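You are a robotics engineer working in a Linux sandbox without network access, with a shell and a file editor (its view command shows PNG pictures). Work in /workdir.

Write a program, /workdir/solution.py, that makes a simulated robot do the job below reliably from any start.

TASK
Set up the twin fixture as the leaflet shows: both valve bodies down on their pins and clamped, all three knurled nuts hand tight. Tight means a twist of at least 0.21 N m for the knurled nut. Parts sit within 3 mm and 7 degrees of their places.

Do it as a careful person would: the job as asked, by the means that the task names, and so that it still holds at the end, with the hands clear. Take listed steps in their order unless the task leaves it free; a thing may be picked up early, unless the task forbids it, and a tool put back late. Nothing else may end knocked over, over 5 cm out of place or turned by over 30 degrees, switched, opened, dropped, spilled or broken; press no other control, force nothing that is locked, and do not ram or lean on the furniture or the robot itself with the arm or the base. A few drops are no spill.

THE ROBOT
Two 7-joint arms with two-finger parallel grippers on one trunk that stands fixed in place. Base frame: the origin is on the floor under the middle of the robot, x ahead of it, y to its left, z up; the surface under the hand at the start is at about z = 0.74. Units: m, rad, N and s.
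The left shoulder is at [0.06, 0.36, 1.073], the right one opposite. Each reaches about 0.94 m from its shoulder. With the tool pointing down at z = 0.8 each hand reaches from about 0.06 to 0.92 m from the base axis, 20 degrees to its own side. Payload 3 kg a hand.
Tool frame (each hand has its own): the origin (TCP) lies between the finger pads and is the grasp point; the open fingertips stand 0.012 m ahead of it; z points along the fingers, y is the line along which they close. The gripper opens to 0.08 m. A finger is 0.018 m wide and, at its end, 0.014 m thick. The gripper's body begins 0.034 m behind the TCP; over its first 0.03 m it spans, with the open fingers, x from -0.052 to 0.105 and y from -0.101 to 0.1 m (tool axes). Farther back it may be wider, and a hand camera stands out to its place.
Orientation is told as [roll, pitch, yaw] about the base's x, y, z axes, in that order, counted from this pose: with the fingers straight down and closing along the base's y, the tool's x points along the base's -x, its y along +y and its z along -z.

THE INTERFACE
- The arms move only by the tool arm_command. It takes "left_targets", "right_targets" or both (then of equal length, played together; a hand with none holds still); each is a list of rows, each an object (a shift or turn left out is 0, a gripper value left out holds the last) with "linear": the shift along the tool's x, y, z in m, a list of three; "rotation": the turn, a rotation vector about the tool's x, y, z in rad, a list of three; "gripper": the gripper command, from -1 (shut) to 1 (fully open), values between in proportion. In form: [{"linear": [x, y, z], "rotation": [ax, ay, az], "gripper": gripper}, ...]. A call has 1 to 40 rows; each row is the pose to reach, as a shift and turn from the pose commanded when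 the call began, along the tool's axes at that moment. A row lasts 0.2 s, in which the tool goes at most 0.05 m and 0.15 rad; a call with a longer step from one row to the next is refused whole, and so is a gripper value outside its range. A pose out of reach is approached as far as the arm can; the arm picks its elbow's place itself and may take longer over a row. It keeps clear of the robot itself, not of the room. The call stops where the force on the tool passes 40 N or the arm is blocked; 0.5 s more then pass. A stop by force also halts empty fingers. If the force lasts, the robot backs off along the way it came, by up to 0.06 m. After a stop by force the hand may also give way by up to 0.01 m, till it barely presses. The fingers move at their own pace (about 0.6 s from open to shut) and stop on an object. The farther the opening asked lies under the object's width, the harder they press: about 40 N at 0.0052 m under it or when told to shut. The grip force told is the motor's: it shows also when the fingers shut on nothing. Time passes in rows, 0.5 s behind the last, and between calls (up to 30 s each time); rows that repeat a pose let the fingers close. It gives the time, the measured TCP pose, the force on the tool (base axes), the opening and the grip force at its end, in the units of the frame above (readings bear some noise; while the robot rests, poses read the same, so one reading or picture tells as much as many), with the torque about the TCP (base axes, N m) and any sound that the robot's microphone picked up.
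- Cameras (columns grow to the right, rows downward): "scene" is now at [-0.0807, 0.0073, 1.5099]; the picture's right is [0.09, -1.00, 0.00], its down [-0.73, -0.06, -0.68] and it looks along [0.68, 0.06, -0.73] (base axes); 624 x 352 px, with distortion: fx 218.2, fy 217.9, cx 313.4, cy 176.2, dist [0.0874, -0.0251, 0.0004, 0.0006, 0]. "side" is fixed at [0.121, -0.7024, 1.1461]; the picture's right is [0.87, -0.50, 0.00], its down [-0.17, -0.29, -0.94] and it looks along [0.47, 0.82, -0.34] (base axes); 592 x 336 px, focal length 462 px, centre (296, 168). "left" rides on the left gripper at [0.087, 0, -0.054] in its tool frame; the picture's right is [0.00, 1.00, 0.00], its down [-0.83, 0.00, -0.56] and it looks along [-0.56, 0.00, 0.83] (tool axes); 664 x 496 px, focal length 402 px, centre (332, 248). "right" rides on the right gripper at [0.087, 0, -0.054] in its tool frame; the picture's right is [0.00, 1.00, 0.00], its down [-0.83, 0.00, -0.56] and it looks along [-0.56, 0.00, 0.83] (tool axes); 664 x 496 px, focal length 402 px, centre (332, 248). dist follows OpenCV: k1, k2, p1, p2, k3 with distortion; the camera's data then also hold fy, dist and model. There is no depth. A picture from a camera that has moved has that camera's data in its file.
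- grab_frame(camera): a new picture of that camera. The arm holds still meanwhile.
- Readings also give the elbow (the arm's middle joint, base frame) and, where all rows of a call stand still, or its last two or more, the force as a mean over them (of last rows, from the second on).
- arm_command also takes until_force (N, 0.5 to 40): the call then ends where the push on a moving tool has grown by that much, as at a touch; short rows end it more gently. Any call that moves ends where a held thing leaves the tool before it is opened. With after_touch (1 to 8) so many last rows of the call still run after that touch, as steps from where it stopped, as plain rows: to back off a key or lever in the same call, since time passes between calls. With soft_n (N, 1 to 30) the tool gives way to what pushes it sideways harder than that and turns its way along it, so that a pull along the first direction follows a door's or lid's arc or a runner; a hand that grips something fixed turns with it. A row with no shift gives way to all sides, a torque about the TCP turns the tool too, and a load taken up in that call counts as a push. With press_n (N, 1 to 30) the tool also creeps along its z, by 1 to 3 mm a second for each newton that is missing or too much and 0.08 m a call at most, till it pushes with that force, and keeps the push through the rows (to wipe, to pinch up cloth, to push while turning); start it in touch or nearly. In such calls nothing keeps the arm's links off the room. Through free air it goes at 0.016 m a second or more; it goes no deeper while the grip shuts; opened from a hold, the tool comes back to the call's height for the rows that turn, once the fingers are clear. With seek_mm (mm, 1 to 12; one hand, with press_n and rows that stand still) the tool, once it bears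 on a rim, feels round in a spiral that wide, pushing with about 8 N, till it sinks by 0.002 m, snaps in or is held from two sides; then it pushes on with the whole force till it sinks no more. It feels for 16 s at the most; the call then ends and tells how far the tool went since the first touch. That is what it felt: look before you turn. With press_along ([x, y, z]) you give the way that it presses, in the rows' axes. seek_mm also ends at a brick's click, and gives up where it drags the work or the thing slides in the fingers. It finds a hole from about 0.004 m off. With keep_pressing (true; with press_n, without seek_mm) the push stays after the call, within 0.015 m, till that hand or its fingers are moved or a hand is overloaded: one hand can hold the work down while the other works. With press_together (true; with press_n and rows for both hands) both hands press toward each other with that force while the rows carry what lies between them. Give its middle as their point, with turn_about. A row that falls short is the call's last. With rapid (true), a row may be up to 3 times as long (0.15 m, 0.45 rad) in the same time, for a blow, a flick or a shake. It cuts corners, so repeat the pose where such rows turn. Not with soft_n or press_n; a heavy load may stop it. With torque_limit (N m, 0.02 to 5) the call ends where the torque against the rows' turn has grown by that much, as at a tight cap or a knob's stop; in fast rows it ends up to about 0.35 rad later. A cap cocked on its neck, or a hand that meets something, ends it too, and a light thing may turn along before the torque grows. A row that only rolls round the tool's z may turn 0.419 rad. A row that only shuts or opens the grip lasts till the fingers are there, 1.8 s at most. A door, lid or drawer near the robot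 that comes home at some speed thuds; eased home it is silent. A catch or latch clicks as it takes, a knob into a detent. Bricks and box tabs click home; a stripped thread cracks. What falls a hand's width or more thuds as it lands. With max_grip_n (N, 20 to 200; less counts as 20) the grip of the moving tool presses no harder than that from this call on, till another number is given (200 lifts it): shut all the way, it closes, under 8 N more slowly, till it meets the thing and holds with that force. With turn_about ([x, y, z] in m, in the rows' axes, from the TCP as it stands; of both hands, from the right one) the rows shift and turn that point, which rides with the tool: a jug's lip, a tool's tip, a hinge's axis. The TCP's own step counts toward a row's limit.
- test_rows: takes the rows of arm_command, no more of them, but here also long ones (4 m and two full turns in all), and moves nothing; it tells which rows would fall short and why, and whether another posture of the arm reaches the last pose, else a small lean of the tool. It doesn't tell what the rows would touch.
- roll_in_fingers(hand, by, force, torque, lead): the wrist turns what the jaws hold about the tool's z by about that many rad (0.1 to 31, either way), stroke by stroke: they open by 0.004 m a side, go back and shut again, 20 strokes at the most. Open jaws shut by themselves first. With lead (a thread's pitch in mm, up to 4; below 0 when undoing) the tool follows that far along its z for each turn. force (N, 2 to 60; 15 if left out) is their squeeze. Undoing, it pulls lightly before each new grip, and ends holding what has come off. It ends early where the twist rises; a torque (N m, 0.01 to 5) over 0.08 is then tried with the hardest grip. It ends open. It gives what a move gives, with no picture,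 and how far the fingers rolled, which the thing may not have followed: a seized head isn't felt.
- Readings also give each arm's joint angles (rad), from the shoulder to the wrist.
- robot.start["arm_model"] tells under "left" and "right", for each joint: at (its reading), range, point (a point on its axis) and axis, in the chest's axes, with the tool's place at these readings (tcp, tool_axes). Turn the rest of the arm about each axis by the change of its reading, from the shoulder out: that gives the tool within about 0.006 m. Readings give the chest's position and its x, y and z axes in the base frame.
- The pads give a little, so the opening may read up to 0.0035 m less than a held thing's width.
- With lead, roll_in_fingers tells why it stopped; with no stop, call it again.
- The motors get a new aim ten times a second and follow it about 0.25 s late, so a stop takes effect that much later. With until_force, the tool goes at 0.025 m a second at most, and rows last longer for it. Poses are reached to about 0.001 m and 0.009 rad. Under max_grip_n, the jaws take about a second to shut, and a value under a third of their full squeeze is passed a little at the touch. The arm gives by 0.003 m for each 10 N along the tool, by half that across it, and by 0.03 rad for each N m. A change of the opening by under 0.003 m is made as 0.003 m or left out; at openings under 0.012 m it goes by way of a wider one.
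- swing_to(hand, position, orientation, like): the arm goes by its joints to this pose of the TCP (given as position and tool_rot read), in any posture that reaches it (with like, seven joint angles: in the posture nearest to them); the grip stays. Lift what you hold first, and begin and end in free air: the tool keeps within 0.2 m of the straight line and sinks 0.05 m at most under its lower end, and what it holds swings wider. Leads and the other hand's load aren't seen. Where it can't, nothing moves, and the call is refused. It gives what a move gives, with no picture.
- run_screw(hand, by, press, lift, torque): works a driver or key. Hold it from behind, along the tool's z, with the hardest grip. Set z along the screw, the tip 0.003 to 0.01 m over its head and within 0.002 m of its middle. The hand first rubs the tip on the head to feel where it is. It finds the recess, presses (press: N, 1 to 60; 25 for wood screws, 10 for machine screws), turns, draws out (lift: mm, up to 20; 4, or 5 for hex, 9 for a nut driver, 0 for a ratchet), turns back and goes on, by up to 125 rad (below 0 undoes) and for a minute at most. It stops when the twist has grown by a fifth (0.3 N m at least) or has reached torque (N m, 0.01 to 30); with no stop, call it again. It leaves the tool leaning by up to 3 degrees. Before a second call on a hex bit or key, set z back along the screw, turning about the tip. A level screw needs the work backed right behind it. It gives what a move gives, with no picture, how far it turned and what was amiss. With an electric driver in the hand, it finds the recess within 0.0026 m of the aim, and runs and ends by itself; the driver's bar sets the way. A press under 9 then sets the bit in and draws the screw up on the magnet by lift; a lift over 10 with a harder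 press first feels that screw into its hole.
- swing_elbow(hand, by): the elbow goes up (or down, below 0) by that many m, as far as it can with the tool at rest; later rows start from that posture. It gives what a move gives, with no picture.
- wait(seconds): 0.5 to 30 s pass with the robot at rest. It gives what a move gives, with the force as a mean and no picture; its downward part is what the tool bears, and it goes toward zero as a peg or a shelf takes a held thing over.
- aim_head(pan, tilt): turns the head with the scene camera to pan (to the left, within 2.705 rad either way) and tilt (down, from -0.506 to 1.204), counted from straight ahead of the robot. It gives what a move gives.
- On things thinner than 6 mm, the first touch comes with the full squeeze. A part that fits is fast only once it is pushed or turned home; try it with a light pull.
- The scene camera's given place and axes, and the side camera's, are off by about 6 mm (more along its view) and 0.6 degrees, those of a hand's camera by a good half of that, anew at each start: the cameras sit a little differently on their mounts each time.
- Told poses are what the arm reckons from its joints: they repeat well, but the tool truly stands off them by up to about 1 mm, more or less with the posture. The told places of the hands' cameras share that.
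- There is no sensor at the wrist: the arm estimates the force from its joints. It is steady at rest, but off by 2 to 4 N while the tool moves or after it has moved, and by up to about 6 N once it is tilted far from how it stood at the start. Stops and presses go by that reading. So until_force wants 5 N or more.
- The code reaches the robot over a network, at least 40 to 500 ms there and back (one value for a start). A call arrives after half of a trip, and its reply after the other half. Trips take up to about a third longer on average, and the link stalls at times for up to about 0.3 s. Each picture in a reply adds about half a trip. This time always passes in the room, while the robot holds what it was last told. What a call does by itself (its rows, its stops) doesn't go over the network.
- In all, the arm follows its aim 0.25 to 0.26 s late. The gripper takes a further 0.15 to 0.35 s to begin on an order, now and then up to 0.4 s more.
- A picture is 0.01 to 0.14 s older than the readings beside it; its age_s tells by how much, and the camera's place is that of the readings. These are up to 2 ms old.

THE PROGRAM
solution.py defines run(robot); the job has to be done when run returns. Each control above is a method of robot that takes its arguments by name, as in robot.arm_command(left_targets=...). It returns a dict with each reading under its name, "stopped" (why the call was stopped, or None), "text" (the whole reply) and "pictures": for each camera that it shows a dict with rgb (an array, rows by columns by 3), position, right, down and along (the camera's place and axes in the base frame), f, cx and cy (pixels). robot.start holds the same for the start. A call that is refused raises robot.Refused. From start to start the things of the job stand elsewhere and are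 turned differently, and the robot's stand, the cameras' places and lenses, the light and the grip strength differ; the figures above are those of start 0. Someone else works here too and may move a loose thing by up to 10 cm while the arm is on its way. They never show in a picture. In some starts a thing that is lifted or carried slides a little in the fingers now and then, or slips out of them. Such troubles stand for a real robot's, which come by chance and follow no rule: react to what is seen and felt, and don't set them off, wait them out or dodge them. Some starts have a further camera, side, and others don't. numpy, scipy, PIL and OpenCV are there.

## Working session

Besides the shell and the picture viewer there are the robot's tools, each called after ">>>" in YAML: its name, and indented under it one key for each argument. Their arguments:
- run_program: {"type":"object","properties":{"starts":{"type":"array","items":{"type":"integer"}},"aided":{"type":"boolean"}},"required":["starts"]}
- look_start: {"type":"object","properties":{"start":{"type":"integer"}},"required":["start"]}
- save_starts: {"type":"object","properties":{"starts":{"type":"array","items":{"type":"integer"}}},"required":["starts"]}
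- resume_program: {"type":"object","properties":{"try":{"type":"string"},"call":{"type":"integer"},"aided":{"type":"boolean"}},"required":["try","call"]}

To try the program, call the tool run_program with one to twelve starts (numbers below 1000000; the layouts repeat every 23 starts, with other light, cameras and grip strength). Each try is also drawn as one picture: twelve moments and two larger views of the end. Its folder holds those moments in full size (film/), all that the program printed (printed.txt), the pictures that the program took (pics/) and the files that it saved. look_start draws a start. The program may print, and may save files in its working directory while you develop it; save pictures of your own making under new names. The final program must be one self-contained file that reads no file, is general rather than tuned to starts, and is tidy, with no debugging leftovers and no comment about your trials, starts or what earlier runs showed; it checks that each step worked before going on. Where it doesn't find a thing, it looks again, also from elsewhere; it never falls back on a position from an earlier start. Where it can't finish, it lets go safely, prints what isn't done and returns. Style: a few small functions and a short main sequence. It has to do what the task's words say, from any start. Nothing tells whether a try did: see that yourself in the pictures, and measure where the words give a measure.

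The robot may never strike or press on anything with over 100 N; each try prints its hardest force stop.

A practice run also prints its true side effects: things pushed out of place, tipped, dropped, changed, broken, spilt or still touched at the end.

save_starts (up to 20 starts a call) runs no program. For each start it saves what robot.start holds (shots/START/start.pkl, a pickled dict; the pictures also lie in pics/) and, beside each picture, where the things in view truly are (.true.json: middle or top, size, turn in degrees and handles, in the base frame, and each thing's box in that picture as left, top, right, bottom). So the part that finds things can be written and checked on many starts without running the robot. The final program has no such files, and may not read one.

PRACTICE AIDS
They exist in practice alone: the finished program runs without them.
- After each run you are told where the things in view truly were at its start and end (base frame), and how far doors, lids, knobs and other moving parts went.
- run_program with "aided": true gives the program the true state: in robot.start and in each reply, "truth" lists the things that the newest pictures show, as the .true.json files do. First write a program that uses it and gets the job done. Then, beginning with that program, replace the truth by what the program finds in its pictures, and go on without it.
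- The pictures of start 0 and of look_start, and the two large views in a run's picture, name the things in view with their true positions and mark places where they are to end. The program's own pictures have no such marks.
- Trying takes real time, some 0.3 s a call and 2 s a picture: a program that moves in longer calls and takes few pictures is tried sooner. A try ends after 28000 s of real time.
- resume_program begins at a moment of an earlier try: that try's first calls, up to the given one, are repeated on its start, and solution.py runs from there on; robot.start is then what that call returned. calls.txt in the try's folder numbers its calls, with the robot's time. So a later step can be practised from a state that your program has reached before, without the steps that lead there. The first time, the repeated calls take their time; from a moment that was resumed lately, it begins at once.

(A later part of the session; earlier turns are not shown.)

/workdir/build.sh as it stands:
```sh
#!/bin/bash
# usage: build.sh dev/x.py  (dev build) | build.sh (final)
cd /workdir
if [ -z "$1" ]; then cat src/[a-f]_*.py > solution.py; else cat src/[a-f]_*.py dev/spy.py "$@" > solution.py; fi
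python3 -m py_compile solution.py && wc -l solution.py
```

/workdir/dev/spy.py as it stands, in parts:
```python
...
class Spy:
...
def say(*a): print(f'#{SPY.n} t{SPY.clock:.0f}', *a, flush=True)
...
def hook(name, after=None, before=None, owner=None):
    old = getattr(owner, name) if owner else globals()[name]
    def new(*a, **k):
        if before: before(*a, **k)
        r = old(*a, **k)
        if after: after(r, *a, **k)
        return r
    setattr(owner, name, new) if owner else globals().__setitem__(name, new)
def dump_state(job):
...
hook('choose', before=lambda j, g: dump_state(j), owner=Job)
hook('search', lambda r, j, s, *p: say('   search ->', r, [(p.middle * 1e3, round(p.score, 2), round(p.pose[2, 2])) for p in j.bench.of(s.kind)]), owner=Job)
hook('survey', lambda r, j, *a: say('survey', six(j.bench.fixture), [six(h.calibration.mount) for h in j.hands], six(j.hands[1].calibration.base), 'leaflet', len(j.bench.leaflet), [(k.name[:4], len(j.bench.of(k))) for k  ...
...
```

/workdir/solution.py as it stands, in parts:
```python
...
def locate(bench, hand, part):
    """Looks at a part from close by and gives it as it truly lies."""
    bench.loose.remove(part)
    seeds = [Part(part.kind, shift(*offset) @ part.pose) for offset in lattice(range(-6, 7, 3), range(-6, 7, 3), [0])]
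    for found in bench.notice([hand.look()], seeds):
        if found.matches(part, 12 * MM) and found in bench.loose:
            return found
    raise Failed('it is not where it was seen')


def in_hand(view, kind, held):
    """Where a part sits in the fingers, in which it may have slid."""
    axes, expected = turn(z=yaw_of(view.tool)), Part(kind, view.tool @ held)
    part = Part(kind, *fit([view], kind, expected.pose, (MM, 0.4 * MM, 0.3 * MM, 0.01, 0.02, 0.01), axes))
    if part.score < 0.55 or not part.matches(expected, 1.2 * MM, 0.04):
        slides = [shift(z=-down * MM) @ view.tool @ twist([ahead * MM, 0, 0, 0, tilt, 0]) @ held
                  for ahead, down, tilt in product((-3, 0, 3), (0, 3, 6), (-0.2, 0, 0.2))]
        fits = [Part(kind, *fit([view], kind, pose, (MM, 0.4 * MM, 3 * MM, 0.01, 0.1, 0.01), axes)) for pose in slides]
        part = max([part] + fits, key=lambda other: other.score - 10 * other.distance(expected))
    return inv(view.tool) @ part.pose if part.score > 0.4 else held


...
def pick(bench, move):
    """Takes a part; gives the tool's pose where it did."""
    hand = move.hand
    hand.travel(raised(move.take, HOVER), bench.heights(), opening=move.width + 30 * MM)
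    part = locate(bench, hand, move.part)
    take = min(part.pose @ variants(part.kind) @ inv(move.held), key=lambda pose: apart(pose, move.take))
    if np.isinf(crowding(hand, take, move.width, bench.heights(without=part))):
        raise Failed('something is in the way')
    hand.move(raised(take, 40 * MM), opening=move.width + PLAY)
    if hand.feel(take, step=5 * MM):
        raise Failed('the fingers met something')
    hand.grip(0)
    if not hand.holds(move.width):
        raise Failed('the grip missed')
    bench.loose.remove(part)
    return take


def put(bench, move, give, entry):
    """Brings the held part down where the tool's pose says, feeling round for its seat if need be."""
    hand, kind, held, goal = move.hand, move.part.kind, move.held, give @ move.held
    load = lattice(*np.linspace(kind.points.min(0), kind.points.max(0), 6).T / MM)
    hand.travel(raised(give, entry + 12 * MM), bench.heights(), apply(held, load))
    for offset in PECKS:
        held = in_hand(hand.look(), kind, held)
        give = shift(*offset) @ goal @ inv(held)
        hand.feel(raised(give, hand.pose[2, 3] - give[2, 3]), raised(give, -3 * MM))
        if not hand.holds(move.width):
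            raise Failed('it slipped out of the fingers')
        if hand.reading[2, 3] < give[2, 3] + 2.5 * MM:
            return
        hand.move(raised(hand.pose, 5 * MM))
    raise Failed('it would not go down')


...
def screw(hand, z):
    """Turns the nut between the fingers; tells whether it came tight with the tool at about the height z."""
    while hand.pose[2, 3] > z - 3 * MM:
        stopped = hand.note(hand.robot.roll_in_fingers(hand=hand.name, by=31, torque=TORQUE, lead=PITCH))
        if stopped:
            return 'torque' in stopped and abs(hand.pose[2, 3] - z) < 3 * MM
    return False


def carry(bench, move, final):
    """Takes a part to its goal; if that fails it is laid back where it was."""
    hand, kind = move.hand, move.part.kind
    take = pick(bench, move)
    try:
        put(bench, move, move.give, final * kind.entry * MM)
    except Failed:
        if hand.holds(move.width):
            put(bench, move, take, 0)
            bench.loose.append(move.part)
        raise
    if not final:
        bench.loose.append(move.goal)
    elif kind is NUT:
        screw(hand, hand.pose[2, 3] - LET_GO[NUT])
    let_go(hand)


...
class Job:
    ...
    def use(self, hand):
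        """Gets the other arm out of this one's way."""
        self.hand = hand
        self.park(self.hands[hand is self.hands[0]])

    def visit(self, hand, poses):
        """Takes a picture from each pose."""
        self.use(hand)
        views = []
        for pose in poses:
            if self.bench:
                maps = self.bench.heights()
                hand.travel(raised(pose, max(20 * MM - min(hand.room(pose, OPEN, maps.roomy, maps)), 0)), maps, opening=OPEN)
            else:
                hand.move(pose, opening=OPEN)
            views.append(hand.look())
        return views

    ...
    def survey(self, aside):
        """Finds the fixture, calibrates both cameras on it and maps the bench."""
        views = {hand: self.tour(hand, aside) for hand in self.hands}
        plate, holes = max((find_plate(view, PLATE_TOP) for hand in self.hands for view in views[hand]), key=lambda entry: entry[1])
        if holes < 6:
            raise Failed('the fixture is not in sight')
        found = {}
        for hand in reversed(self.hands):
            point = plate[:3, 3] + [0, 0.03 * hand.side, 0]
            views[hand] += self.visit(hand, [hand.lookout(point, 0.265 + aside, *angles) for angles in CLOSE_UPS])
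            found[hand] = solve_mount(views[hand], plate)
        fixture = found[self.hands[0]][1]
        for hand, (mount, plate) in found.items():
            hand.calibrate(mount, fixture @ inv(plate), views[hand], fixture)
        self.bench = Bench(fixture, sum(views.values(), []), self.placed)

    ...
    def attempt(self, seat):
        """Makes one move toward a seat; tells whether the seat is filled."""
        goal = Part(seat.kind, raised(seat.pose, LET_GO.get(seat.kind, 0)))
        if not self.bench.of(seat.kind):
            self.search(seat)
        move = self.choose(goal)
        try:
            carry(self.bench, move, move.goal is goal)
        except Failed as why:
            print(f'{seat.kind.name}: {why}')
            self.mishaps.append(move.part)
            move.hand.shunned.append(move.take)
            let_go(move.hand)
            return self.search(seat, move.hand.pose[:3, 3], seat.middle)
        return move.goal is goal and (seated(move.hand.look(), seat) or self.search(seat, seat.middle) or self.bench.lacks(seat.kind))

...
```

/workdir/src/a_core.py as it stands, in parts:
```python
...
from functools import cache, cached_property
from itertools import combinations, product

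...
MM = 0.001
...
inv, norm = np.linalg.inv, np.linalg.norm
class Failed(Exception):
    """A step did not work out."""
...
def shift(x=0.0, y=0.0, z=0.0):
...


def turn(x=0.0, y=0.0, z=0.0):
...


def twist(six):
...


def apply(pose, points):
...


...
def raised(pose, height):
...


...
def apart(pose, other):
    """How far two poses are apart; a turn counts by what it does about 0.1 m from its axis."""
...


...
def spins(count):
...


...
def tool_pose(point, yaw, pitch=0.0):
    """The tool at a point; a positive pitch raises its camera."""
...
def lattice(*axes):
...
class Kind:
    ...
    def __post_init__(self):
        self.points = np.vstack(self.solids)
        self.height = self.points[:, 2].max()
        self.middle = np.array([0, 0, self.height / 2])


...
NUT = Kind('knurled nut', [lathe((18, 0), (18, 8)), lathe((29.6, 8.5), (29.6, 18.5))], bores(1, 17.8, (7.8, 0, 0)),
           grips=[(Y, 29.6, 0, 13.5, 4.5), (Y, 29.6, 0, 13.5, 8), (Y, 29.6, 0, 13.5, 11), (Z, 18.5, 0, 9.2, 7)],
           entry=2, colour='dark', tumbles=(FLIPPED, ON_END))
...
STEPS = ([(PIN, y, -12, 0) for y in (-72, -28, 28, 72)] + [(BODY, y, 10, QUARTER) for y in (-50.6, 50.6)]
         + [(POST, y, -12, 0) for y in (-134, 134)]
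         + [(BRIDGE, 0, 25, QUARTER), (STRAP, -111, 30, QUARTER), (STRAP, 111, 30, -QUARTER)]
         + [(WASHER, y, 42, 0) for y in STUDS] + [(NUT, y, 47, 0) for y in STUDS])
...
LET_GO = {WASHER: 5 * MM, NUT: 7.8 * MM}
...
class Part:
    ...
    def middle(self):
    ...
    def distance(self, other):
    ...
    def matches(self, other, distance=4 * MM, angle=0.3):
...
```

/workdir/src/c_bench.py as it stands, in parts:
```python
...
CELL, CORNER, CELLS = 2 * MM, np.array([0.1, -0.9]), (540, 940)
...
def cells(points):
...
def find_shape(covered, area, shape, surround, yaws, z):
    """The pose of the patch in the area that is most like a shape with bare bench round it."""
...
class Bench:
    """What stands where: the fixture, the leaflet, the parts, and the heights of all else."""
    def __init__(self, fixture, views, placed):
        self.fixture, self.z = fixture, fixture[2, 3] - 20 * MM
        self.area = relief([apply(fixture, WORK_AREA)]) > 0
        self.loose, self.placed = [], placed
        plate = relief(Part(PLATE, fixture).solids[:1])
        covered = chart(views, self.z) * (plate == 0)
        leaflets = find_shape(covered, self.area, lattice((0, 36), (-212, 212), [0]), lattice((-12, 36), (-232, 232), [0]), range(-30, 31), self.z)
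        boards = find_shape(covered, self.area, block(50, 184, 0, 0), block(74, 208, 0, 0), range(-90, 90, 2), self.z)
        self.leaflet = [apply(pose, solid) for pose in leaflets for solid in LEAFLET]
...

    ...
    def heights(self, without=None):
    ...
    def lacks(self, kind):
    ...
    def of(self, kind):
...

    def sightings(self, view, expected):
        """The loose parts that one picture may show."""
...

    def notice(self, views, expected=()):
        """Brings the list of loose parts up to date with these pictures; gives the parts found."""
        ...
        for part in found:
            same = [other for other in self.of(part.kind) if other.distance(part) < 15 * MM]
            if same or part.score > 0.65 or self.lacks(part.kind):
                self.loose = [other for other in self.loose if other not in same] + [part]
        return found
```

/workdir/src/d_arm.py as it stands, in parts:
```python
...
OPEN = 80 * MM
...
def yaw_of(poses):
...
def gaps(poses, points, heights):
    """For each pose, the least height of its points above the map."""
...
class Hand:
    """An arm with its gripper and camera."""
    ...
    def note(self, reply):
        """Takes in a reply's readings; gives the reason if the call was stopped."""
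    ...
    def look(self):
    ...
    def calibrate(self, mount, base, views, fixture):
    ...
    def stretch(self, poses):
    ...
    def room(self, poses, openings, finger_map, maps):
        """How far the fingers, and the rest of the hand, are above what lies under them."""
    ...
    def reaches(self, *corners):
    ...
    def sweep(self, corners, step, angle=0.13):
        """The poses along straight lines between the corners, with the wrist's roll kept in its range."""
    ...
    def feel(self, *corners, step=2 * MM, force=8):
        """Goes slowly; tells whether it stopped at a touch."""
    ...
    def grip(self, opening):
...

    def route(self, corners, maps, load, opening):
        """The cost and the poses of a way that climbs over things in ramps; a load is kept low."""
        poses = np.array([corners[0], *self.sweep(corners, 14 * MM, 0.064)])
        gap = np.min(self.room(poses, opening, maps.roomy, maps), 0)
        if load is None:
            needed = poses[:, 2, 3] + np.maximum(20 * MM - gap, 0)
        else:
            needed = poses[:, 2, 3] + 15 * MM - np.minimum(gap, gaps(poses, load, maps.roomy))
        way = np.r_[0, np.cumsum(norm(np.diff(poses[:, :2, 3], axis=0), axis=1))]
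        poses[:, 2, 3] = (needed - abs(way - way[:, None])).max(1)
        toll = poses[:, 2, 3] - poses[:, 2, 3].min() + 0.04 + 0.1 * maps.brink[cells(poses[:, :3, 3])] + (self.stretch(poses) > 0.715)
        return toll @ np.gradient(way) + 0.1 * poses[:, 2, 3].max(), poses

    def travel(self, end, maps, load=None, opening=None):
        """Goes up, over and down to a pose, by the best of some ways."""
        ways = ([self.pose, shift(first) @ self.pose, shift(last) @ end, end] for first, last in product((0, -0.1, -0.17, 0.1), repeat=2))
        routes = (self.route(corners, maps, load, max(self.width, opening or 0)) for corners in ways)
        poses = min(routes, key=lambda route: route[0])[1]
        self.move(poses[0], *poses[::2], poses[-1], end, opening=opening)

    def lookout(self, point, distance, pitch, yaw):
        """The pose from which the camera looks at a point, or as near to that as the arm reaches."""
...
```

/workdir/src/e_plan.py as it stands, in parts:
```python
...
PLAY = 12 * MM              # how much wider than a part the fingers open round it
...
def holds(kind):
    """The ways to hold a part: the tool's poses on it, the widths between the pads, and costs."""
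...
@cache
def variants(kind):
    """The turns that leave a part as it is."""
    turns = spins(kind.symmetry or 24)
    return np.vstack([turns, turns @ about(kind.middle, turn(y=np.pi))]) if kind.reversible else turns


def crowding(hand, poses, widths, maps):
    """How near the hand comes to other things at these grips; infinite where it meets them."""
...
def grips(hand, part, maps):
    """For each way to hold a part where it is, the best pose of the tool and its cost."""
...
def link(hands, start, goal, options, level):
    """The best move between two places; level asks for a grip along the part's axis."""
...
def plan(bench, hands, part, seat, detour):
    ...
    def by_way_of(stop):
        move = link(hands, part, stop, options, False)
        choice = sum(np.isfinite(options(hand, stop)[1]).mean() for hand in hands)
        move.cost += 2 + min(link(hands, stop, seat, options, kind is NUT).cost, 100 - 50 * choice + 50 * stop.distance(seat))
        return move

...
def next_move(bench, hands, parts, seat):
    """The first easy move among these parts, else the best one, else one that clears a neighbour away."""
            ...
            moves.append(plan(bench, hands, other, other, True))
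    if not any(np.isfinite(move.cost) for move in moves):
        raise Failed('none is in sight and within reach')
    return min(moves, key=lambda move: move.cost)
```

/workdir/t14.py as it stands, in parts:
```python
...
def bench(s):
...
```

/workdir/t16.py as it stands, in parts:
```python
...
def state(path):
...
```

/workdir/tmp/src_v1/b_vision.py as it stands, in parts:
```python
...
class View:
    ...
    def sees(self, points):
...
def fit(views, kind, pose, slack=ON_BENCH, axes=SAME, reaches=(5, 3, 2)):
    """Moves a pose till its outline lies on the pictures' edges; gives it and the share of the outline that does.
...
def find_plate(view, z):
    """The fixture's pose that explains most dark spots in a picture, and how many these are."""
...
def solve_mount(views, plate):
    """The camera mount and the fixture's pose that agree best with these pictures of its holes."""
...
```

```bash
cd /workdir; python3 - <<'EOF'
def sub(f,a,b,n=1):
    s=open(f).read(); assert a in s,(f,a); open(f,'w').write(s.replace(a,b,n))
f='src/a_core.py'
sub(f,"""        self.height = self.points[:, 2].max()
""","""        self.cloud = lattice(*np.linspace(self.points.min(0), self.points.max(0), 6).T / MM)
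        self.height = self.points[:, 2].max()
""")
f='src/c_bench.py'
sub(f,"""        boards = find_shape(""","""        if not leaflets:
            raise Failed('the leaflet is not in sight')
        boards = find_shape(""")
sub(f,"""    def sightings(""","""    def forget(self, *parts):
        self.loose = [part for part in self.loose if not any(part.matches(other, 15 * MM, np.inf) for other in parts)]

    def sightings(""")
sub(f,"""            same = [other for other in self.of(part.kind) if other.distance(part) < 15 * MM]
            if same or part.score > 0.65 or self.lacks(part.kind):
                self.loose = [other for other in self.loose if other not in same] + [part]
""","""            count = len(self.loose)
            self.forget(part)
            if len(self.loose) < count or part.score > 0.65 or self.lacks(part.kind):
                self.loose.append(part)
""")
f='src/e_plan.py'
sub(f,'''def variants(kind):
    """The turns that leave a part as it is."""
    turns = spins(kind.symmetry or 24)''','''def variants(kind, fineness=24):
    """The turns that leave a part as it is."""
    turns = spins(kind.symmetry or fineness)''')
sub(f,"""        move = link(hands, part, stop, options, False)
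""","""        move = link(hands, part, stop, options, False)
        move.cost += np.inf if gaps(stop.pose, kind.cloud, maps.roomy) < -MM else 50 * (stop.middle[2] - bench.z)
""")
sub(f,"move.cost += 2 + min(link","move.cost += 1 + min(link")
EOF
cat > src/f_job.py <<'EOF'


# ---------------------------------------------------------------- handling a part

HOVER = 60 * MM
TORQUE, PITCH = 0.36, 1.25
PECKS = [(0, 0)] * 2 + [(r * np.sin(a), r * np.cos(a)) for r in (0.9 * MM, 1.8 * MM) for a in np.radians((0, 180, 60, 240, 120, 300))]


def locate(bench, hand, part):
    """Looks at a part from close by and gives it as it truly lies."""
    bench.forget(part)
    seeds = [Part(part.kind, shift(*offset) @ part.pose) for offset in lattice(range(-6, 7, 3), range(-6, 7, 3), [0])]
    for found in bench.notice([hand.look()], seeds):
        if found.matches(part, 12 * MM) and found in bench.loose:
            return found
    raise Failed('it is not where it was seen')


def in_hand(view, kind, held):
    """Where a part sits in the fingers, in which it may have slid."""
    axes, expected = turn(z=yaw_of(view.tool)), Part(kind, view.tool @ held)
    part = Part(kind, *fit([view], kind, expected.pose, (MM, 0.4 * MM, 0.3 * MM, 0.01, 0.02, 0.01), axes))
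    if part.score < 0.55 or not part.matches(expected, 1.2 * MM, 0.04):
        slides = [shift(z=-down * MM) @ view.tool @ twist([ahead * MM, 0, 0, 0, tilt, 0]) @ held
                  for ahead, down, tilt in product((-3, 0, 3), (0, 3, 6), (-0.2, 0, 0.2))]
        fits = [Part(kind, *fit([view], kind, pose, (MM, 0.4 * MM, 3 * MM, 0.01, 0.1, 0.01), axes)) for pose in slides]
        part = max([part] + fits, key=lambda other: other.score - 10 * other.distance(expected))
    return inv(view.tool) @ part.pose if part.score > 0.4 else held


def seated(view, seat):
    part = Part(seat.kind, *fit([view], seat.kind, seat.pose, (2 * MM, 2 * MM, 0.4 * MM, 0.01, 0.01, 0.03), reaches=(6, 3, 2)))
    return view.sees(seat.middle) and part.score > 0.45 and part.matches(seat, 2.5 * MM, 0.1)


def pick(bench, move):
    """Takes a part; gives the tool's pose where it did."""
    hand = move.hand
    hand.travel(raised(move.take, HOVER), bench.heights(), opening=move.width + 30 * MM)
    part = locate(bench, hand, move.part)
    take = min(part.pose @ variants(part.kind, 180) @ inv(move.held), key=lambda pose: apart(pose, move.take))
    if np.isinf(crowding(hand, raised(take, 0.4 * MM), move.width, bench.heights(without=part))):
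        raise Failed('something is in the way')
    hand.move(raised(take, 40 * MM), opening=move.width + PLAY)
    if hand.feel(take, step=5 * MM):
        raise Failed('the fingers met something')
    hand.grip(0)
    if not hand.holds(move.width):
        raise Failed('the grip missed')
    bench.forget(part)
    return take


def put(bench, move, give, entry):
    """Brings the held part down where the tool's pose says, feeling round for its seat if need be."""
    hand, kind, held, goal = move.hand, move.part.kind, move.held, give @ move.held
    hand.travel(raised(give, entry + 12 * MM), bench.heights(), apply(held, kind.cloud))
    for offset in PECKS if entry else PECKS[:1]:
        held = in_hand(hand.look(), kind, held)
        give = shift(*offset) @ goal @ inv(held)
        hand.feel(raised(give, hand.pose[2, 3] - give[2, 3]), raised(give, -3 * MM))
        if not hand.holds(move.width):
            raise Failed('it slipped out of the fingers')
        if hand.reading[2, 3] < give[2, 3] + 2.5 * MM:
            return
        hand.move(raised(hand.pose, 5 * MM))
    raise Failed('it would not go down')


def let_go(hand):
    hand.grip(hand.width + PLAY)
    hand.move(raised(hand.pose, HOVER), step=20 * MM)


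def screw(hand, z):
    """Turns the nut between the fingers; tells whether it came tight with the tool at about the height z."""
    while hand.pose[2, 3] > z - 3 * MM:
        stopped = hand.note(hand.robot.roll_in_fingers(hand=hand.name, by=31, torque=TORQUE, lead=PITCH))
        if stopped:
            return 'torque' in stopped and abs(hand.pose[2, 3] - z) < 3 * MM
    return False


def carry(bench, move, final):
    """Takes a part to its goal; if that fails it is laid back where it was."""
    hand, kind = move.hand, move.part.kind
    take = pick(bench, move)
    try:
        put(bench, move, move.give, final * kind.entry * MM)
    except Failed:
        if hand.holds(move.width):
            put(bench, move, take, 0)
        raise
    if not final:
        bench.loose.append(move.goal)
    elif kind is NUT:
        screw(hand, hand.pose[2, 3] - LET_GO[NUT])
    let_go(hand)


# ---------------------------------------------------------------- the job

TOUR = ((0.47, 0.5, 0.3), (0.7, 0.48, 0.2), (0.7, 0.17, 0.2), (0.47, 0.15, 0.3))     # x, y to the arm's side, pitch
CLOSE_UPS = ((-0.35, 0), (0.05, 0.8), (0.3, -0.3), (0.05, -1.5))                      # pitch, yaw
PLATE_TOP = 0.76


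class Job:
    def __init__(self, robot):
        self.hands, self.errors = [Hand(robot, 'left'), Hand(robot, 'right')], (Failed, robot.Refused)
        self.hand, self.bench, self.placed, self.mishaps, self.asides = self.hands[0], None, [], [], cycle((0, 0.03, 0.06))

    def persist(self, tries, step, *arguments):
        """Repeats a step till it tells that it worked."""
        for _ in range(tries):
            try:
                if step(*arguments):
                    return True
            except self.errors as why:
                print(f'{step.__name__}: {why}')
        return False

    def go(self, hand, pose):
        """Takes an empty hand to a pose, or as far above it as clears the bench."""
        if self.bench is None:
            hand.move(pose, opening=OPEN)
        else:
            maps = self.bench.heights()
            hand.travel(raised(pose, max(20 * MM - min(hand.room(pose, OPEN, maps.roomy, maps)), 0)), maps, opening=OPEN)

    def park(self, hand):
        if apart(hand.pose, hand.home) > 0.01:
            self.go(hand, hand.home)
        return True

    def use(self, hand):
        """Gets the other arm out of this one's way."""
        self.hand = hand
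        self.park(self.hands[hand is self.hands[0]])

    def visit(self, hand, poses):
        """Takes a picture from each pose."""
        self.use(hand)
        views = []
        for pose in poses:
            self.go(hand, pose)
            views.append(hand.look())
        return views

    def tour(self, aside):
        """Each hand's pictures of its half of the bench."""
        return {hand: self.visit(hand, [tool_pose((x - aside, (y - aside) * hand.side, 1.1), 0, pitch) for x, y, pitch in TOUR])
                for hand in self.hands}

    def survey(self):
        """Finds the fixture, calibrates both cameras on it and maps the bench."""
        aside = next(self.asides)
        views = self.tour(aside)
        plate, holes = max((find_plate(view, PLATE_TOP) for view in sum(views.values(), [])), key=lambda entry: entry[1])
        if holes < 6:
            raise Failed('the fixture is not in sight')
        found = {}
        for hand in reversed(self.hands):
            point = plate[:3, 3] + [0, 0.03 * hand.side, 0]
            views[hand] += self.visit(hand, [hand.lookout(point, 0.265 + aside, *angles) for angles in CLOSE_UPS])
            found[hand] = solve_mount(views[hand], plate)
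        fixture = found[self.hands[0]][1]
        for hand, (mount, plate) in found.items():
            hand.calibrate(mount, fixture @ inv(plate), views[hand], fixture)
        self.bench = Bench(fixture, sum(views.values(), []), self.placed)
        return True

    def search(self, seat, kind, points):
        """Looks for a missing part round these points, then all over the bench; tells whether the seat is filled."""
        for point in points:
            if self.bench.lacks(kind):
                hand = min(self.hands, key=lambda hand: norm(point - hand.shoulder) - 0.15 * (hand is self.hand))
                views = self.visit(hand, [hand.lookout(np.r_[point[:2], PLATE_TOP], 0.26, 0.35, yaw) for yaw in (0.5, -0.5, -1.5)])
                if sum(seated(view, seat) for view in views) > 1:
                    return True
                self.bench.notice(views)
        if self.bench.lacks(kind):
            self.bench = Bench(self.bench.fixture, sum(self.tour(next(self.asides)).values(), []), self.placed)
        return False

    def choose(self, goal):
        """The next move toward a seat that the arm is known to be able to make, if there is one."""
        def rank(part):
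            return part.middle[1] + (part.score < 0.25) + 2 * sum(part.matches(other, 15 * MM) for other in self.mishaps)

        while move := next_move(self.bench, self.hands, sorted(self.bench.of(goal.kind), key=rank), goal):
            self.use(move.hand)
            way = [raised(move.take, HOVER), move.take, raised(move.take, HOVER), raised(move.give, HOVER), move.give]
            if move.hand.reaches(*way):
                break
            move.hand.shunned.append(move.give if move.hand.reaches(*way[:2]) else move.take)
        return move

    def recover(self, move, seat):
        """Sets down what the hand still holds and finds out where the part is."""
        hand = move.hand
        self.mishaps.append(move.part)
        hand.shunned += [move.take, move.give]
        self.bench.forget(move.part)
        if hand.holds(move.width):
            hand.feel(raised(hand.pose, -0.2), step=5 * MM)
        let_go(hand)
        return self.search(seat, move.part.kind, [hand.pose[:3, 3], seat.middle])

    def install(self, seat):
        """Makes one move toward a seat; tells whether the seat is filled."""
        goal, parts = Part(seat.kind, raised(seat.pose, LET_GO.get(seat.kind, 0))), self.bench.of(seat.kind)
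        move = self.choose(goal)
        if move is None:
            for hand in self.hands:
                hand.shunned.clear()
            self.bench.forget(*parts)
            return self.search(seat, seat.kind, [part.middle for part in parts + [seat]])
        try:
            carry(self.bench, move, move.goal is goal)
        except self.errors as why:
            print(f'{move.part.kind.name}: {why}')
            return self.recover(move, seat)
        if move.goal is not goal:
            return False
        return seated(move.hand.look(), seat) or self.search(seat, seat.kind, [seat.middle]) or self.bench.lacks(seat.kind)

    def tighten(self, seat):
        """Tries a nut once more now that the whole stack has settled; tells whether it is tight."""
        maps = self.bench.heights(without=seat)
        move = link(self.hands, seat, seat, lambda hand, place: grips(hand, place, maps), True)
        if np.isinf(move.cost):
            raise Failed('the nut is out of reach')
        hand = move.hand
        self.use(hand)
        hand.travel(raised(move.take, 30 * MM), self.bench.heights(), opening=move.width + PLAY)
        tight = not hand.feel(move.take, step=5 * MM) and screw(hand, move.take[2, 3])
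        let_go(hand)
        return tight

    def set_up(self):
        """Does the leaflet's steps in their order; tells how that went."""
        if not self.persist(3, self.survey):
            return 'Not done: the fixture and the leaflet were not found.'
        seats = [Part(kind, self.bench.fixture @ shift(0, y * MM, z * MM) @ turn(z=yaw)) for kind, y, z, yaw in STEPS]
        for seat in seats:
            if not self.persist(12, self.install, seat):
                return 'Not done, still to be seated: ' + ', '.join(left.kind.name for left in seats[len(self.placed):])
            self.placed.append(seat)
        for hand in self.hands:
            hand.shunned.clear()
        loose = sum(not self.persist(3, self.tighten, seat) for seat in seats if seat.kind is NUT)
        return f'Not done: {loose} of the nuts did not come tight.' if loose else 'Done: all parts are seated and the nuts are tight.'


def run(robot):
    job = Job(robot)
    print(job.set_up())
    for hand in job.hands:
        job.persist(2, job.park, hand)
EOF
python3 - <<'EOF'
def sub(f,a,b,n=1):
    s=open(f).read(); assert a in s,(f,a); open(f,'w').write(s.replace(a,b,n))
sub('/workdir/src/a_core.py','import combinations, product','import combinations, cycle, product')
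f='/workdir/src/e_plan.py'
sub(f,"""    if not any(np.isfinite(move.cost) for move in moves):
        raise Failed('none is in sight and within reach')
    return min(moves, key=lambda move: move.cost)
""","""    return min((move for move in moves if np.isfinite(move.cost)), key=lambda move: move.cost, default=None)
""")
f='/workdir/dev/spy.py'
sub(f,"hook('search', lambda r, j, s, *p: say('   search ->', r, [(p.middle * 1e3, round(p.score, 2), round(p.pose[2, 2])) for p in j.bench.of(s.kind)]), owner=Job)",
"hook('search', lambda r, j, s, k, p: say('   search ->', r, [(p.middle * 1e3, round(float(p.score), 2), round(p.pose[2, 2])) for p in j.bench.of(k)], 'TRUE', [(t['centre'], t.get('tilt')) for t in SPY.truth if k.name in t['name']]), owner=Job)")
sub(f,"    setattr(owner, name, new) if owner","    new.__name__ = name\n    setattr(owner, name, new) if owner")
EOF
python3 t17.py runs/010_start2/state_0099.b64; python3 t17.py runs/010_start0/state_0192.b64
cat > t18.py <<'EOF'
from t16 import *
# routes drawn on the height map
B=state(sys.argv[1]);H=[Hand(R,'left'),Hand(R,'right')]
m=B.heights().tight;im=cv2.applyColorMap(np.clip(np.sqrt(np.clip(m-B.z,0,1))*700,0,255).astype(np.uint8),cv2.COLORMAP_JET)
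def fake(self,*c,opening=None):
    P=np.array(self.sweep([self.pose,*c],.045));self.pose=P[-1];cv2.polylines(im,[np.int32((P[:,:2,3]-CORNER)/CELL)[:,::-1].copy()],False,col,1);print(len(P),(P[:,2,3]*1e3-740).round().astype(int))
Hand.move=fake
for kind,y,z,yaw in STEPS[len(B.placed):]:
    seat=Part(kind,B.fixture@shift(0,y*MM,z*MM)@turn(z=yaw));goal=Part(kind,raised(seat.pose,LET_GO.get(kind,0)))
    for i in range(4):
        m=next_move(B,H,sorted(B.of(kind),key=lambda p:p.middle[1]),goal);h=m.hand;print(kind.name);t0=time.time()
        col=(0,255,0);h.travel(raised(m.take,.06),B.heights(),opening=.05);h.pose=m.take;B.forget(m.part)
        col=(255,255,255);h.travel(raised(m.give,(12+kind.entry*(m.goal is goal))*MM),B.heights(),apply(m.held,kind.cloud));h.pose=raised(m.give,.06);print(time.time()-t0)
        if m.goal is goal:break
        B.loose.append(m.goal)
    B.placed.append(seat)
cv2.imwrite('tmp/o.png',cv2.resize(im[::-1,::-1][:460,100:850],None,fx=1.6,fy=1.6))
EOF
python3 t18.py runs/010_start0/state_0035.b64 | tail -42
```

```text
locati STOP l c68.4 w34 (0.471,0.003,0.017) yaw -158 pitch   0 st 0.469 w -1.3 -> (0.545,0.001,0.037) yaw  -90 pitch  15 st 0.556 w -0.1 21.3s
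locati STOP r c15.6 w18 (0.537,-0.001,0.036) yaw    0 pitch -30 st 0.460 w -1.4 -> (0.566,0.106,0.045) yaw  120 pitch  60 st 0.685 w 0.6 3.4s
locati  l c0.7 w8 (0.569,0.099,0.057) yaw -120 pitch  -0 st 0.489 w -0.8 -> (0.589,0.021,0.045) yaw  -75 pitch  -0 st 0.546 w 0.0 0.3s
strap  STOP r c12.2 w26 (0.886,-0.180,0.016) yaw   54 pitch -25 st 0.715 w -0.1 -> (0.533,-0.180,0.016) yaw    0 pitch -25 st 0.381 w -1.1 2.2s
strap   l c0.6 w26 (0.561,-0.180,0.015) yaw    0 pitch  -0 st 0.658 w 1.6 -> (0.641,0.211,0.065) yaw  -90 pitch  -0 st 0.515 w -0.5 0.0s
21 [ 34  34  40  53  53  59  59  59  46  46  63  54  78  85  97 110  84 110 110 110 107]
0.22205018997192383
strap clamp
14 [124 124 122 116 111 109 100  94  89  83  78  75  75  75]
15 [30 30 30 30 30 30 30 30 30 30 30 30 30 30 27]
0.14917993545532227
strap clamp
17 [108 108 107 104 109  99  96  93  91  88  85  83  80  78  75  75  75]
17 [ 30  30  30  30  30  44  57  70  84  97 104 104  99 106 106 106 103]
0.1576094627380371
strap clamp
20 [75 75 75 75 75 75 75 75 76 76 76 76 76 76 76 76 76 76 76 76]
18 [31 31 31 31 31 37 37 43 56 56 56 43 43 31 31 31 31 28]
0.1606736183166504
strap clamp
17 [125 125 123 119 115 111 107 103  99  95  91  87  83  79  75  75  75]
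26 [ 30  30  30  30  30  30  30  30  30  33  46  46  48  48  30  30  30  30  39  65  91 104  93 106 106 103]
0.2240736484527588
washer
13 [76 76 77 79 81 83 84 86 88 90 92 92 92]
17 [ 53  53  53  51  53  53  53  51  53  40  51  77  88  89 102 102  99]
0.1556262969970703
washer
15 [138 138 136 132 127 123 118 114 110 105 101  96  92  92  92]
18 [ 53  53  53  51  51  53  44  63  90  90 104 102  93  78  89 102 102  99]
0.24911093711853027
washer
16 [138 138 136 132 128 124 120 116 112 108 104 100  96  92  92  92]
20 [ 46  46  46  41  29  48  75  90 102  96  88  90 102 102  88  88 102 102 102  99]
0.25751495361328125
knurled nut
22 [138 138 137 133 130 126 123 120 116 113 109 106 103  99  96  92  89  86  82  79  79  79]
16 [ 34  34  34  34  34  34  34  34  52  70  96  97 110 110 110 108]
0.2657346725463867
knurled nut
9 [154 154 146 131 116 101  85  85  85]
13 [ 66  66  78 102 126 126 126 114 104 116 116 116 114]
0.20959234237670898
knurled nut
15 [125 125 123 118 114 110 109 101  96  92  88  83  79  79  79]
11 [ 34  34  36  54  78  92 104 110 110 110 108]
0.17737555503845215
```

View /workdir/tmp/o.png

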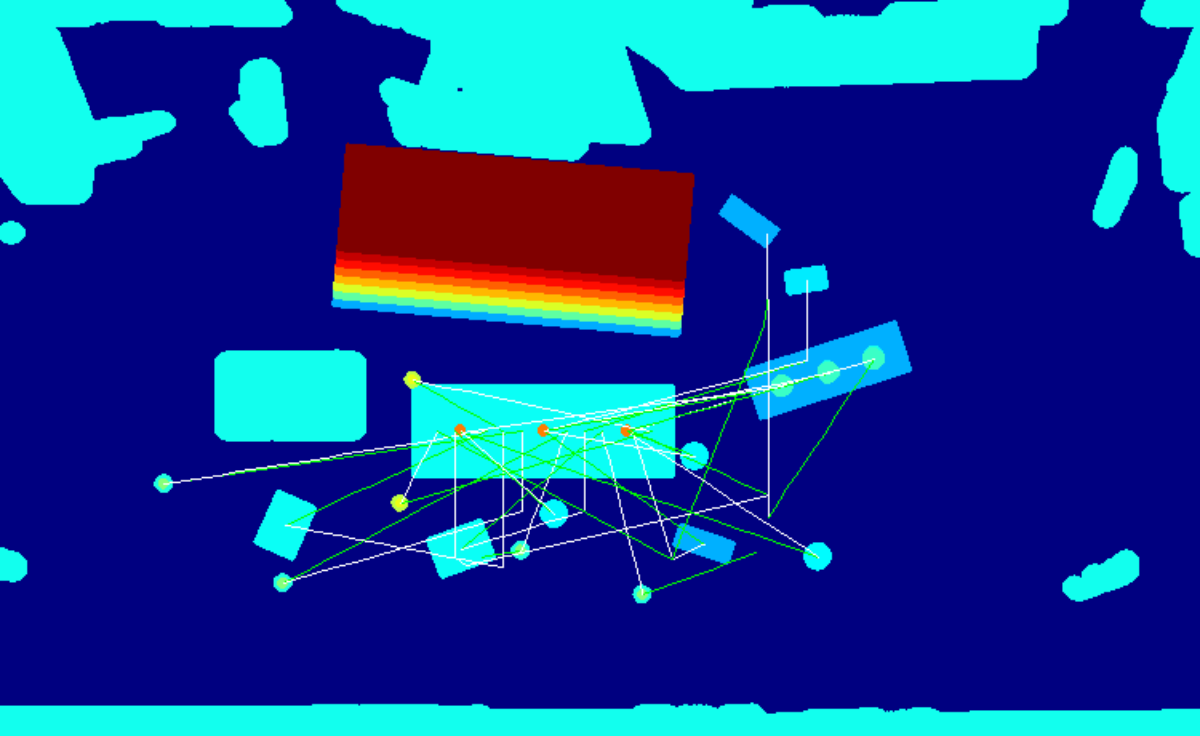

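```bash
cd /workdir; python3 - <<'EOF'
def sub(f,a,b,n=1):
    s=open(f).read(); assert a in s,(f,a); open(f,'w').write(s.replace(a,b,n))
f='src/d_arm.py'
sub(f,"(needed - abs(way - way[:, None])).max(1)","(needed - np.maximum(abs(way - way[:, None]) - 15 * MM, 0)).max(1)")
sub(f,"""        toll = poses[:, 2, 3] - poses[:, 2, 3].min() + 0.04 + 0.1 * maps.brink[cells(poses[:, :3, 3])] + (self.stretch(poses) > 0.715)
        return toll @ np.gradient(way) + 0.1 * poses[:, 2, 3].max(), poses""",
"""        under = cells(poses[:, :3, 3])
        toll = 0.02 + maps.roomy[under] - maps.roomy.min() + 0.03 * maps.brink[under] + (self.stretch(poses) > 0.715)
        return toll @ np.gradient(way) + 0.1 * poses[:, 2, 3].max(), poses""")
sub(f,"maps.roomy[under] - maps.roomy.min()","2 * (maps.roomy[under] - maps.roomy.min())")
EOF
python3 t18.py runs/010_start0/state_0035.b64 | tail -12; ./build.sh dev/full.py
```

```text
knurled nut
25 [138 138 138 138 138 138 136 133 129 126 122 118 115 111 108 104 100  97  93  90  86  82  81  81  79]
16 [ 34  34  34  34  34  34  34  41  59  85  96 110 110 110 110 108]
0.15726399421691895
knurled nut
9 [154 154 154 141 126 111  95  95  85]
20 [ 40  40  40  40  40  40  40  47  67  67  67  59  59  81 104 106 116 116 116 114]
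0.1347641944885254
knurled nut
19 [125 125 125 125 125 125 125 121 116 112 107 103  99  94  90  85  83  83  79]
15 [ 34  34  34  36  48  48  48  49  67  90 100 110 110 110 108]
0.19934916496276855
1241 solution.py
```

View /workdir/tmp/o.png

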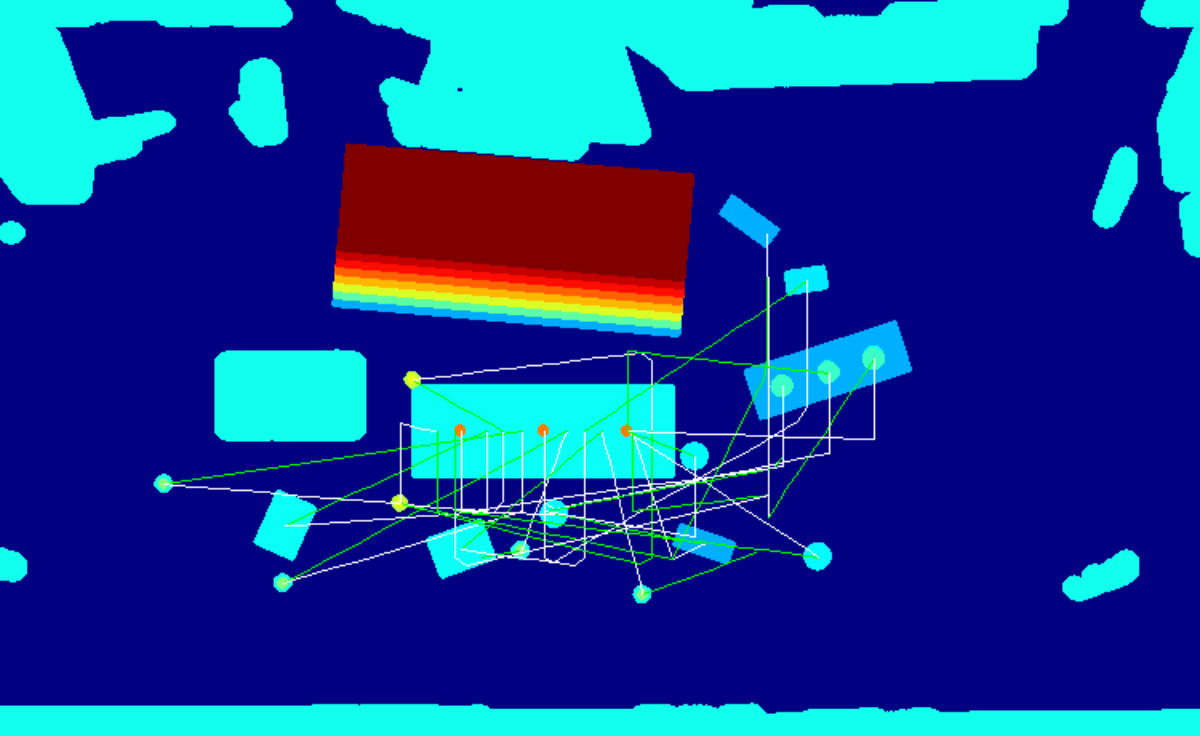

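```bash
cd /workdir; python3 - <<'EOF'
f='src/d_arm.py';s=open(f).read()
a=s.index("    def route(");b=s.index("    def lookout(")
s=s[:a]+'''    def route(self, corners, maps, load, opening):
        """The cost and the poses of a way that climbs over things in ramps; a load is kept low and over bare bench."""
        poses = np.array([corners[0], *self.sweep(corners, 14 * MM, 0.064)])
        gap, under = np.min(self.room(poses, opening, maps.roomy, maps), 0), cells(poses[:, :3, 3])
        if load is None:
            lift, toll = np.maximum(20 * MM - gap, 0), 0
        else:
            lift = 15 * MM - np.minimum(gap, gaps(poses, load, maps.roomy))
            toll = 2 * (maps.roomy[under] - maps.roomy.min()) + 0.03 * maps.brink[under]
        way = np.r_[0, np.cumsum(norm(np.diff(poses[:, :2, 3], axis=0), axis=1))]
        poses[:, 2, 3] = (poses[:, 2, 3] + lift - np.maximum(abs(way - way[:, None]) - 15 * MM, 0)).max(1)
        return (0.02 + toll + (self.stretch(poses) > 0.715)) @ np.gradient(way) + 0.1 * poses[:, 2, 3].max(), poses

    def travel(self, end, maps, load=None, opening=None):
        """Goes up, over and down to a pose, where need be by way of places nearer to the robot."""
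        ways = ([self.pose, shift(-first) @ self.pose, shift(-last) @ end, end] for first, last in product((0, 0.1, 0.17), repeat=2))
        routes = (self.route(corners, maps, load, max(self.width, opening or 0)) for corners in ways)
        poses = min(routes, key=lambda route: route[0])[1]
        self.move(poses[0], *poses[::2], poses[-1], end, opening=opening)

'''+s[b:]
open(f,'w').write(s)
EOF
python3 t18.py runs/010_start0/state_0035.b64 | tail -4; ./build.sh dev/full.py
```

```text
knurled nut
15 [125 125 125 122 118 114 109 108 100  96  92  87  83  83  79]
15 [ 34  34  34  36  48  48  48  49  67  90 100 110 110 110 108]
0.09790158271789551
1240 solution.py
```

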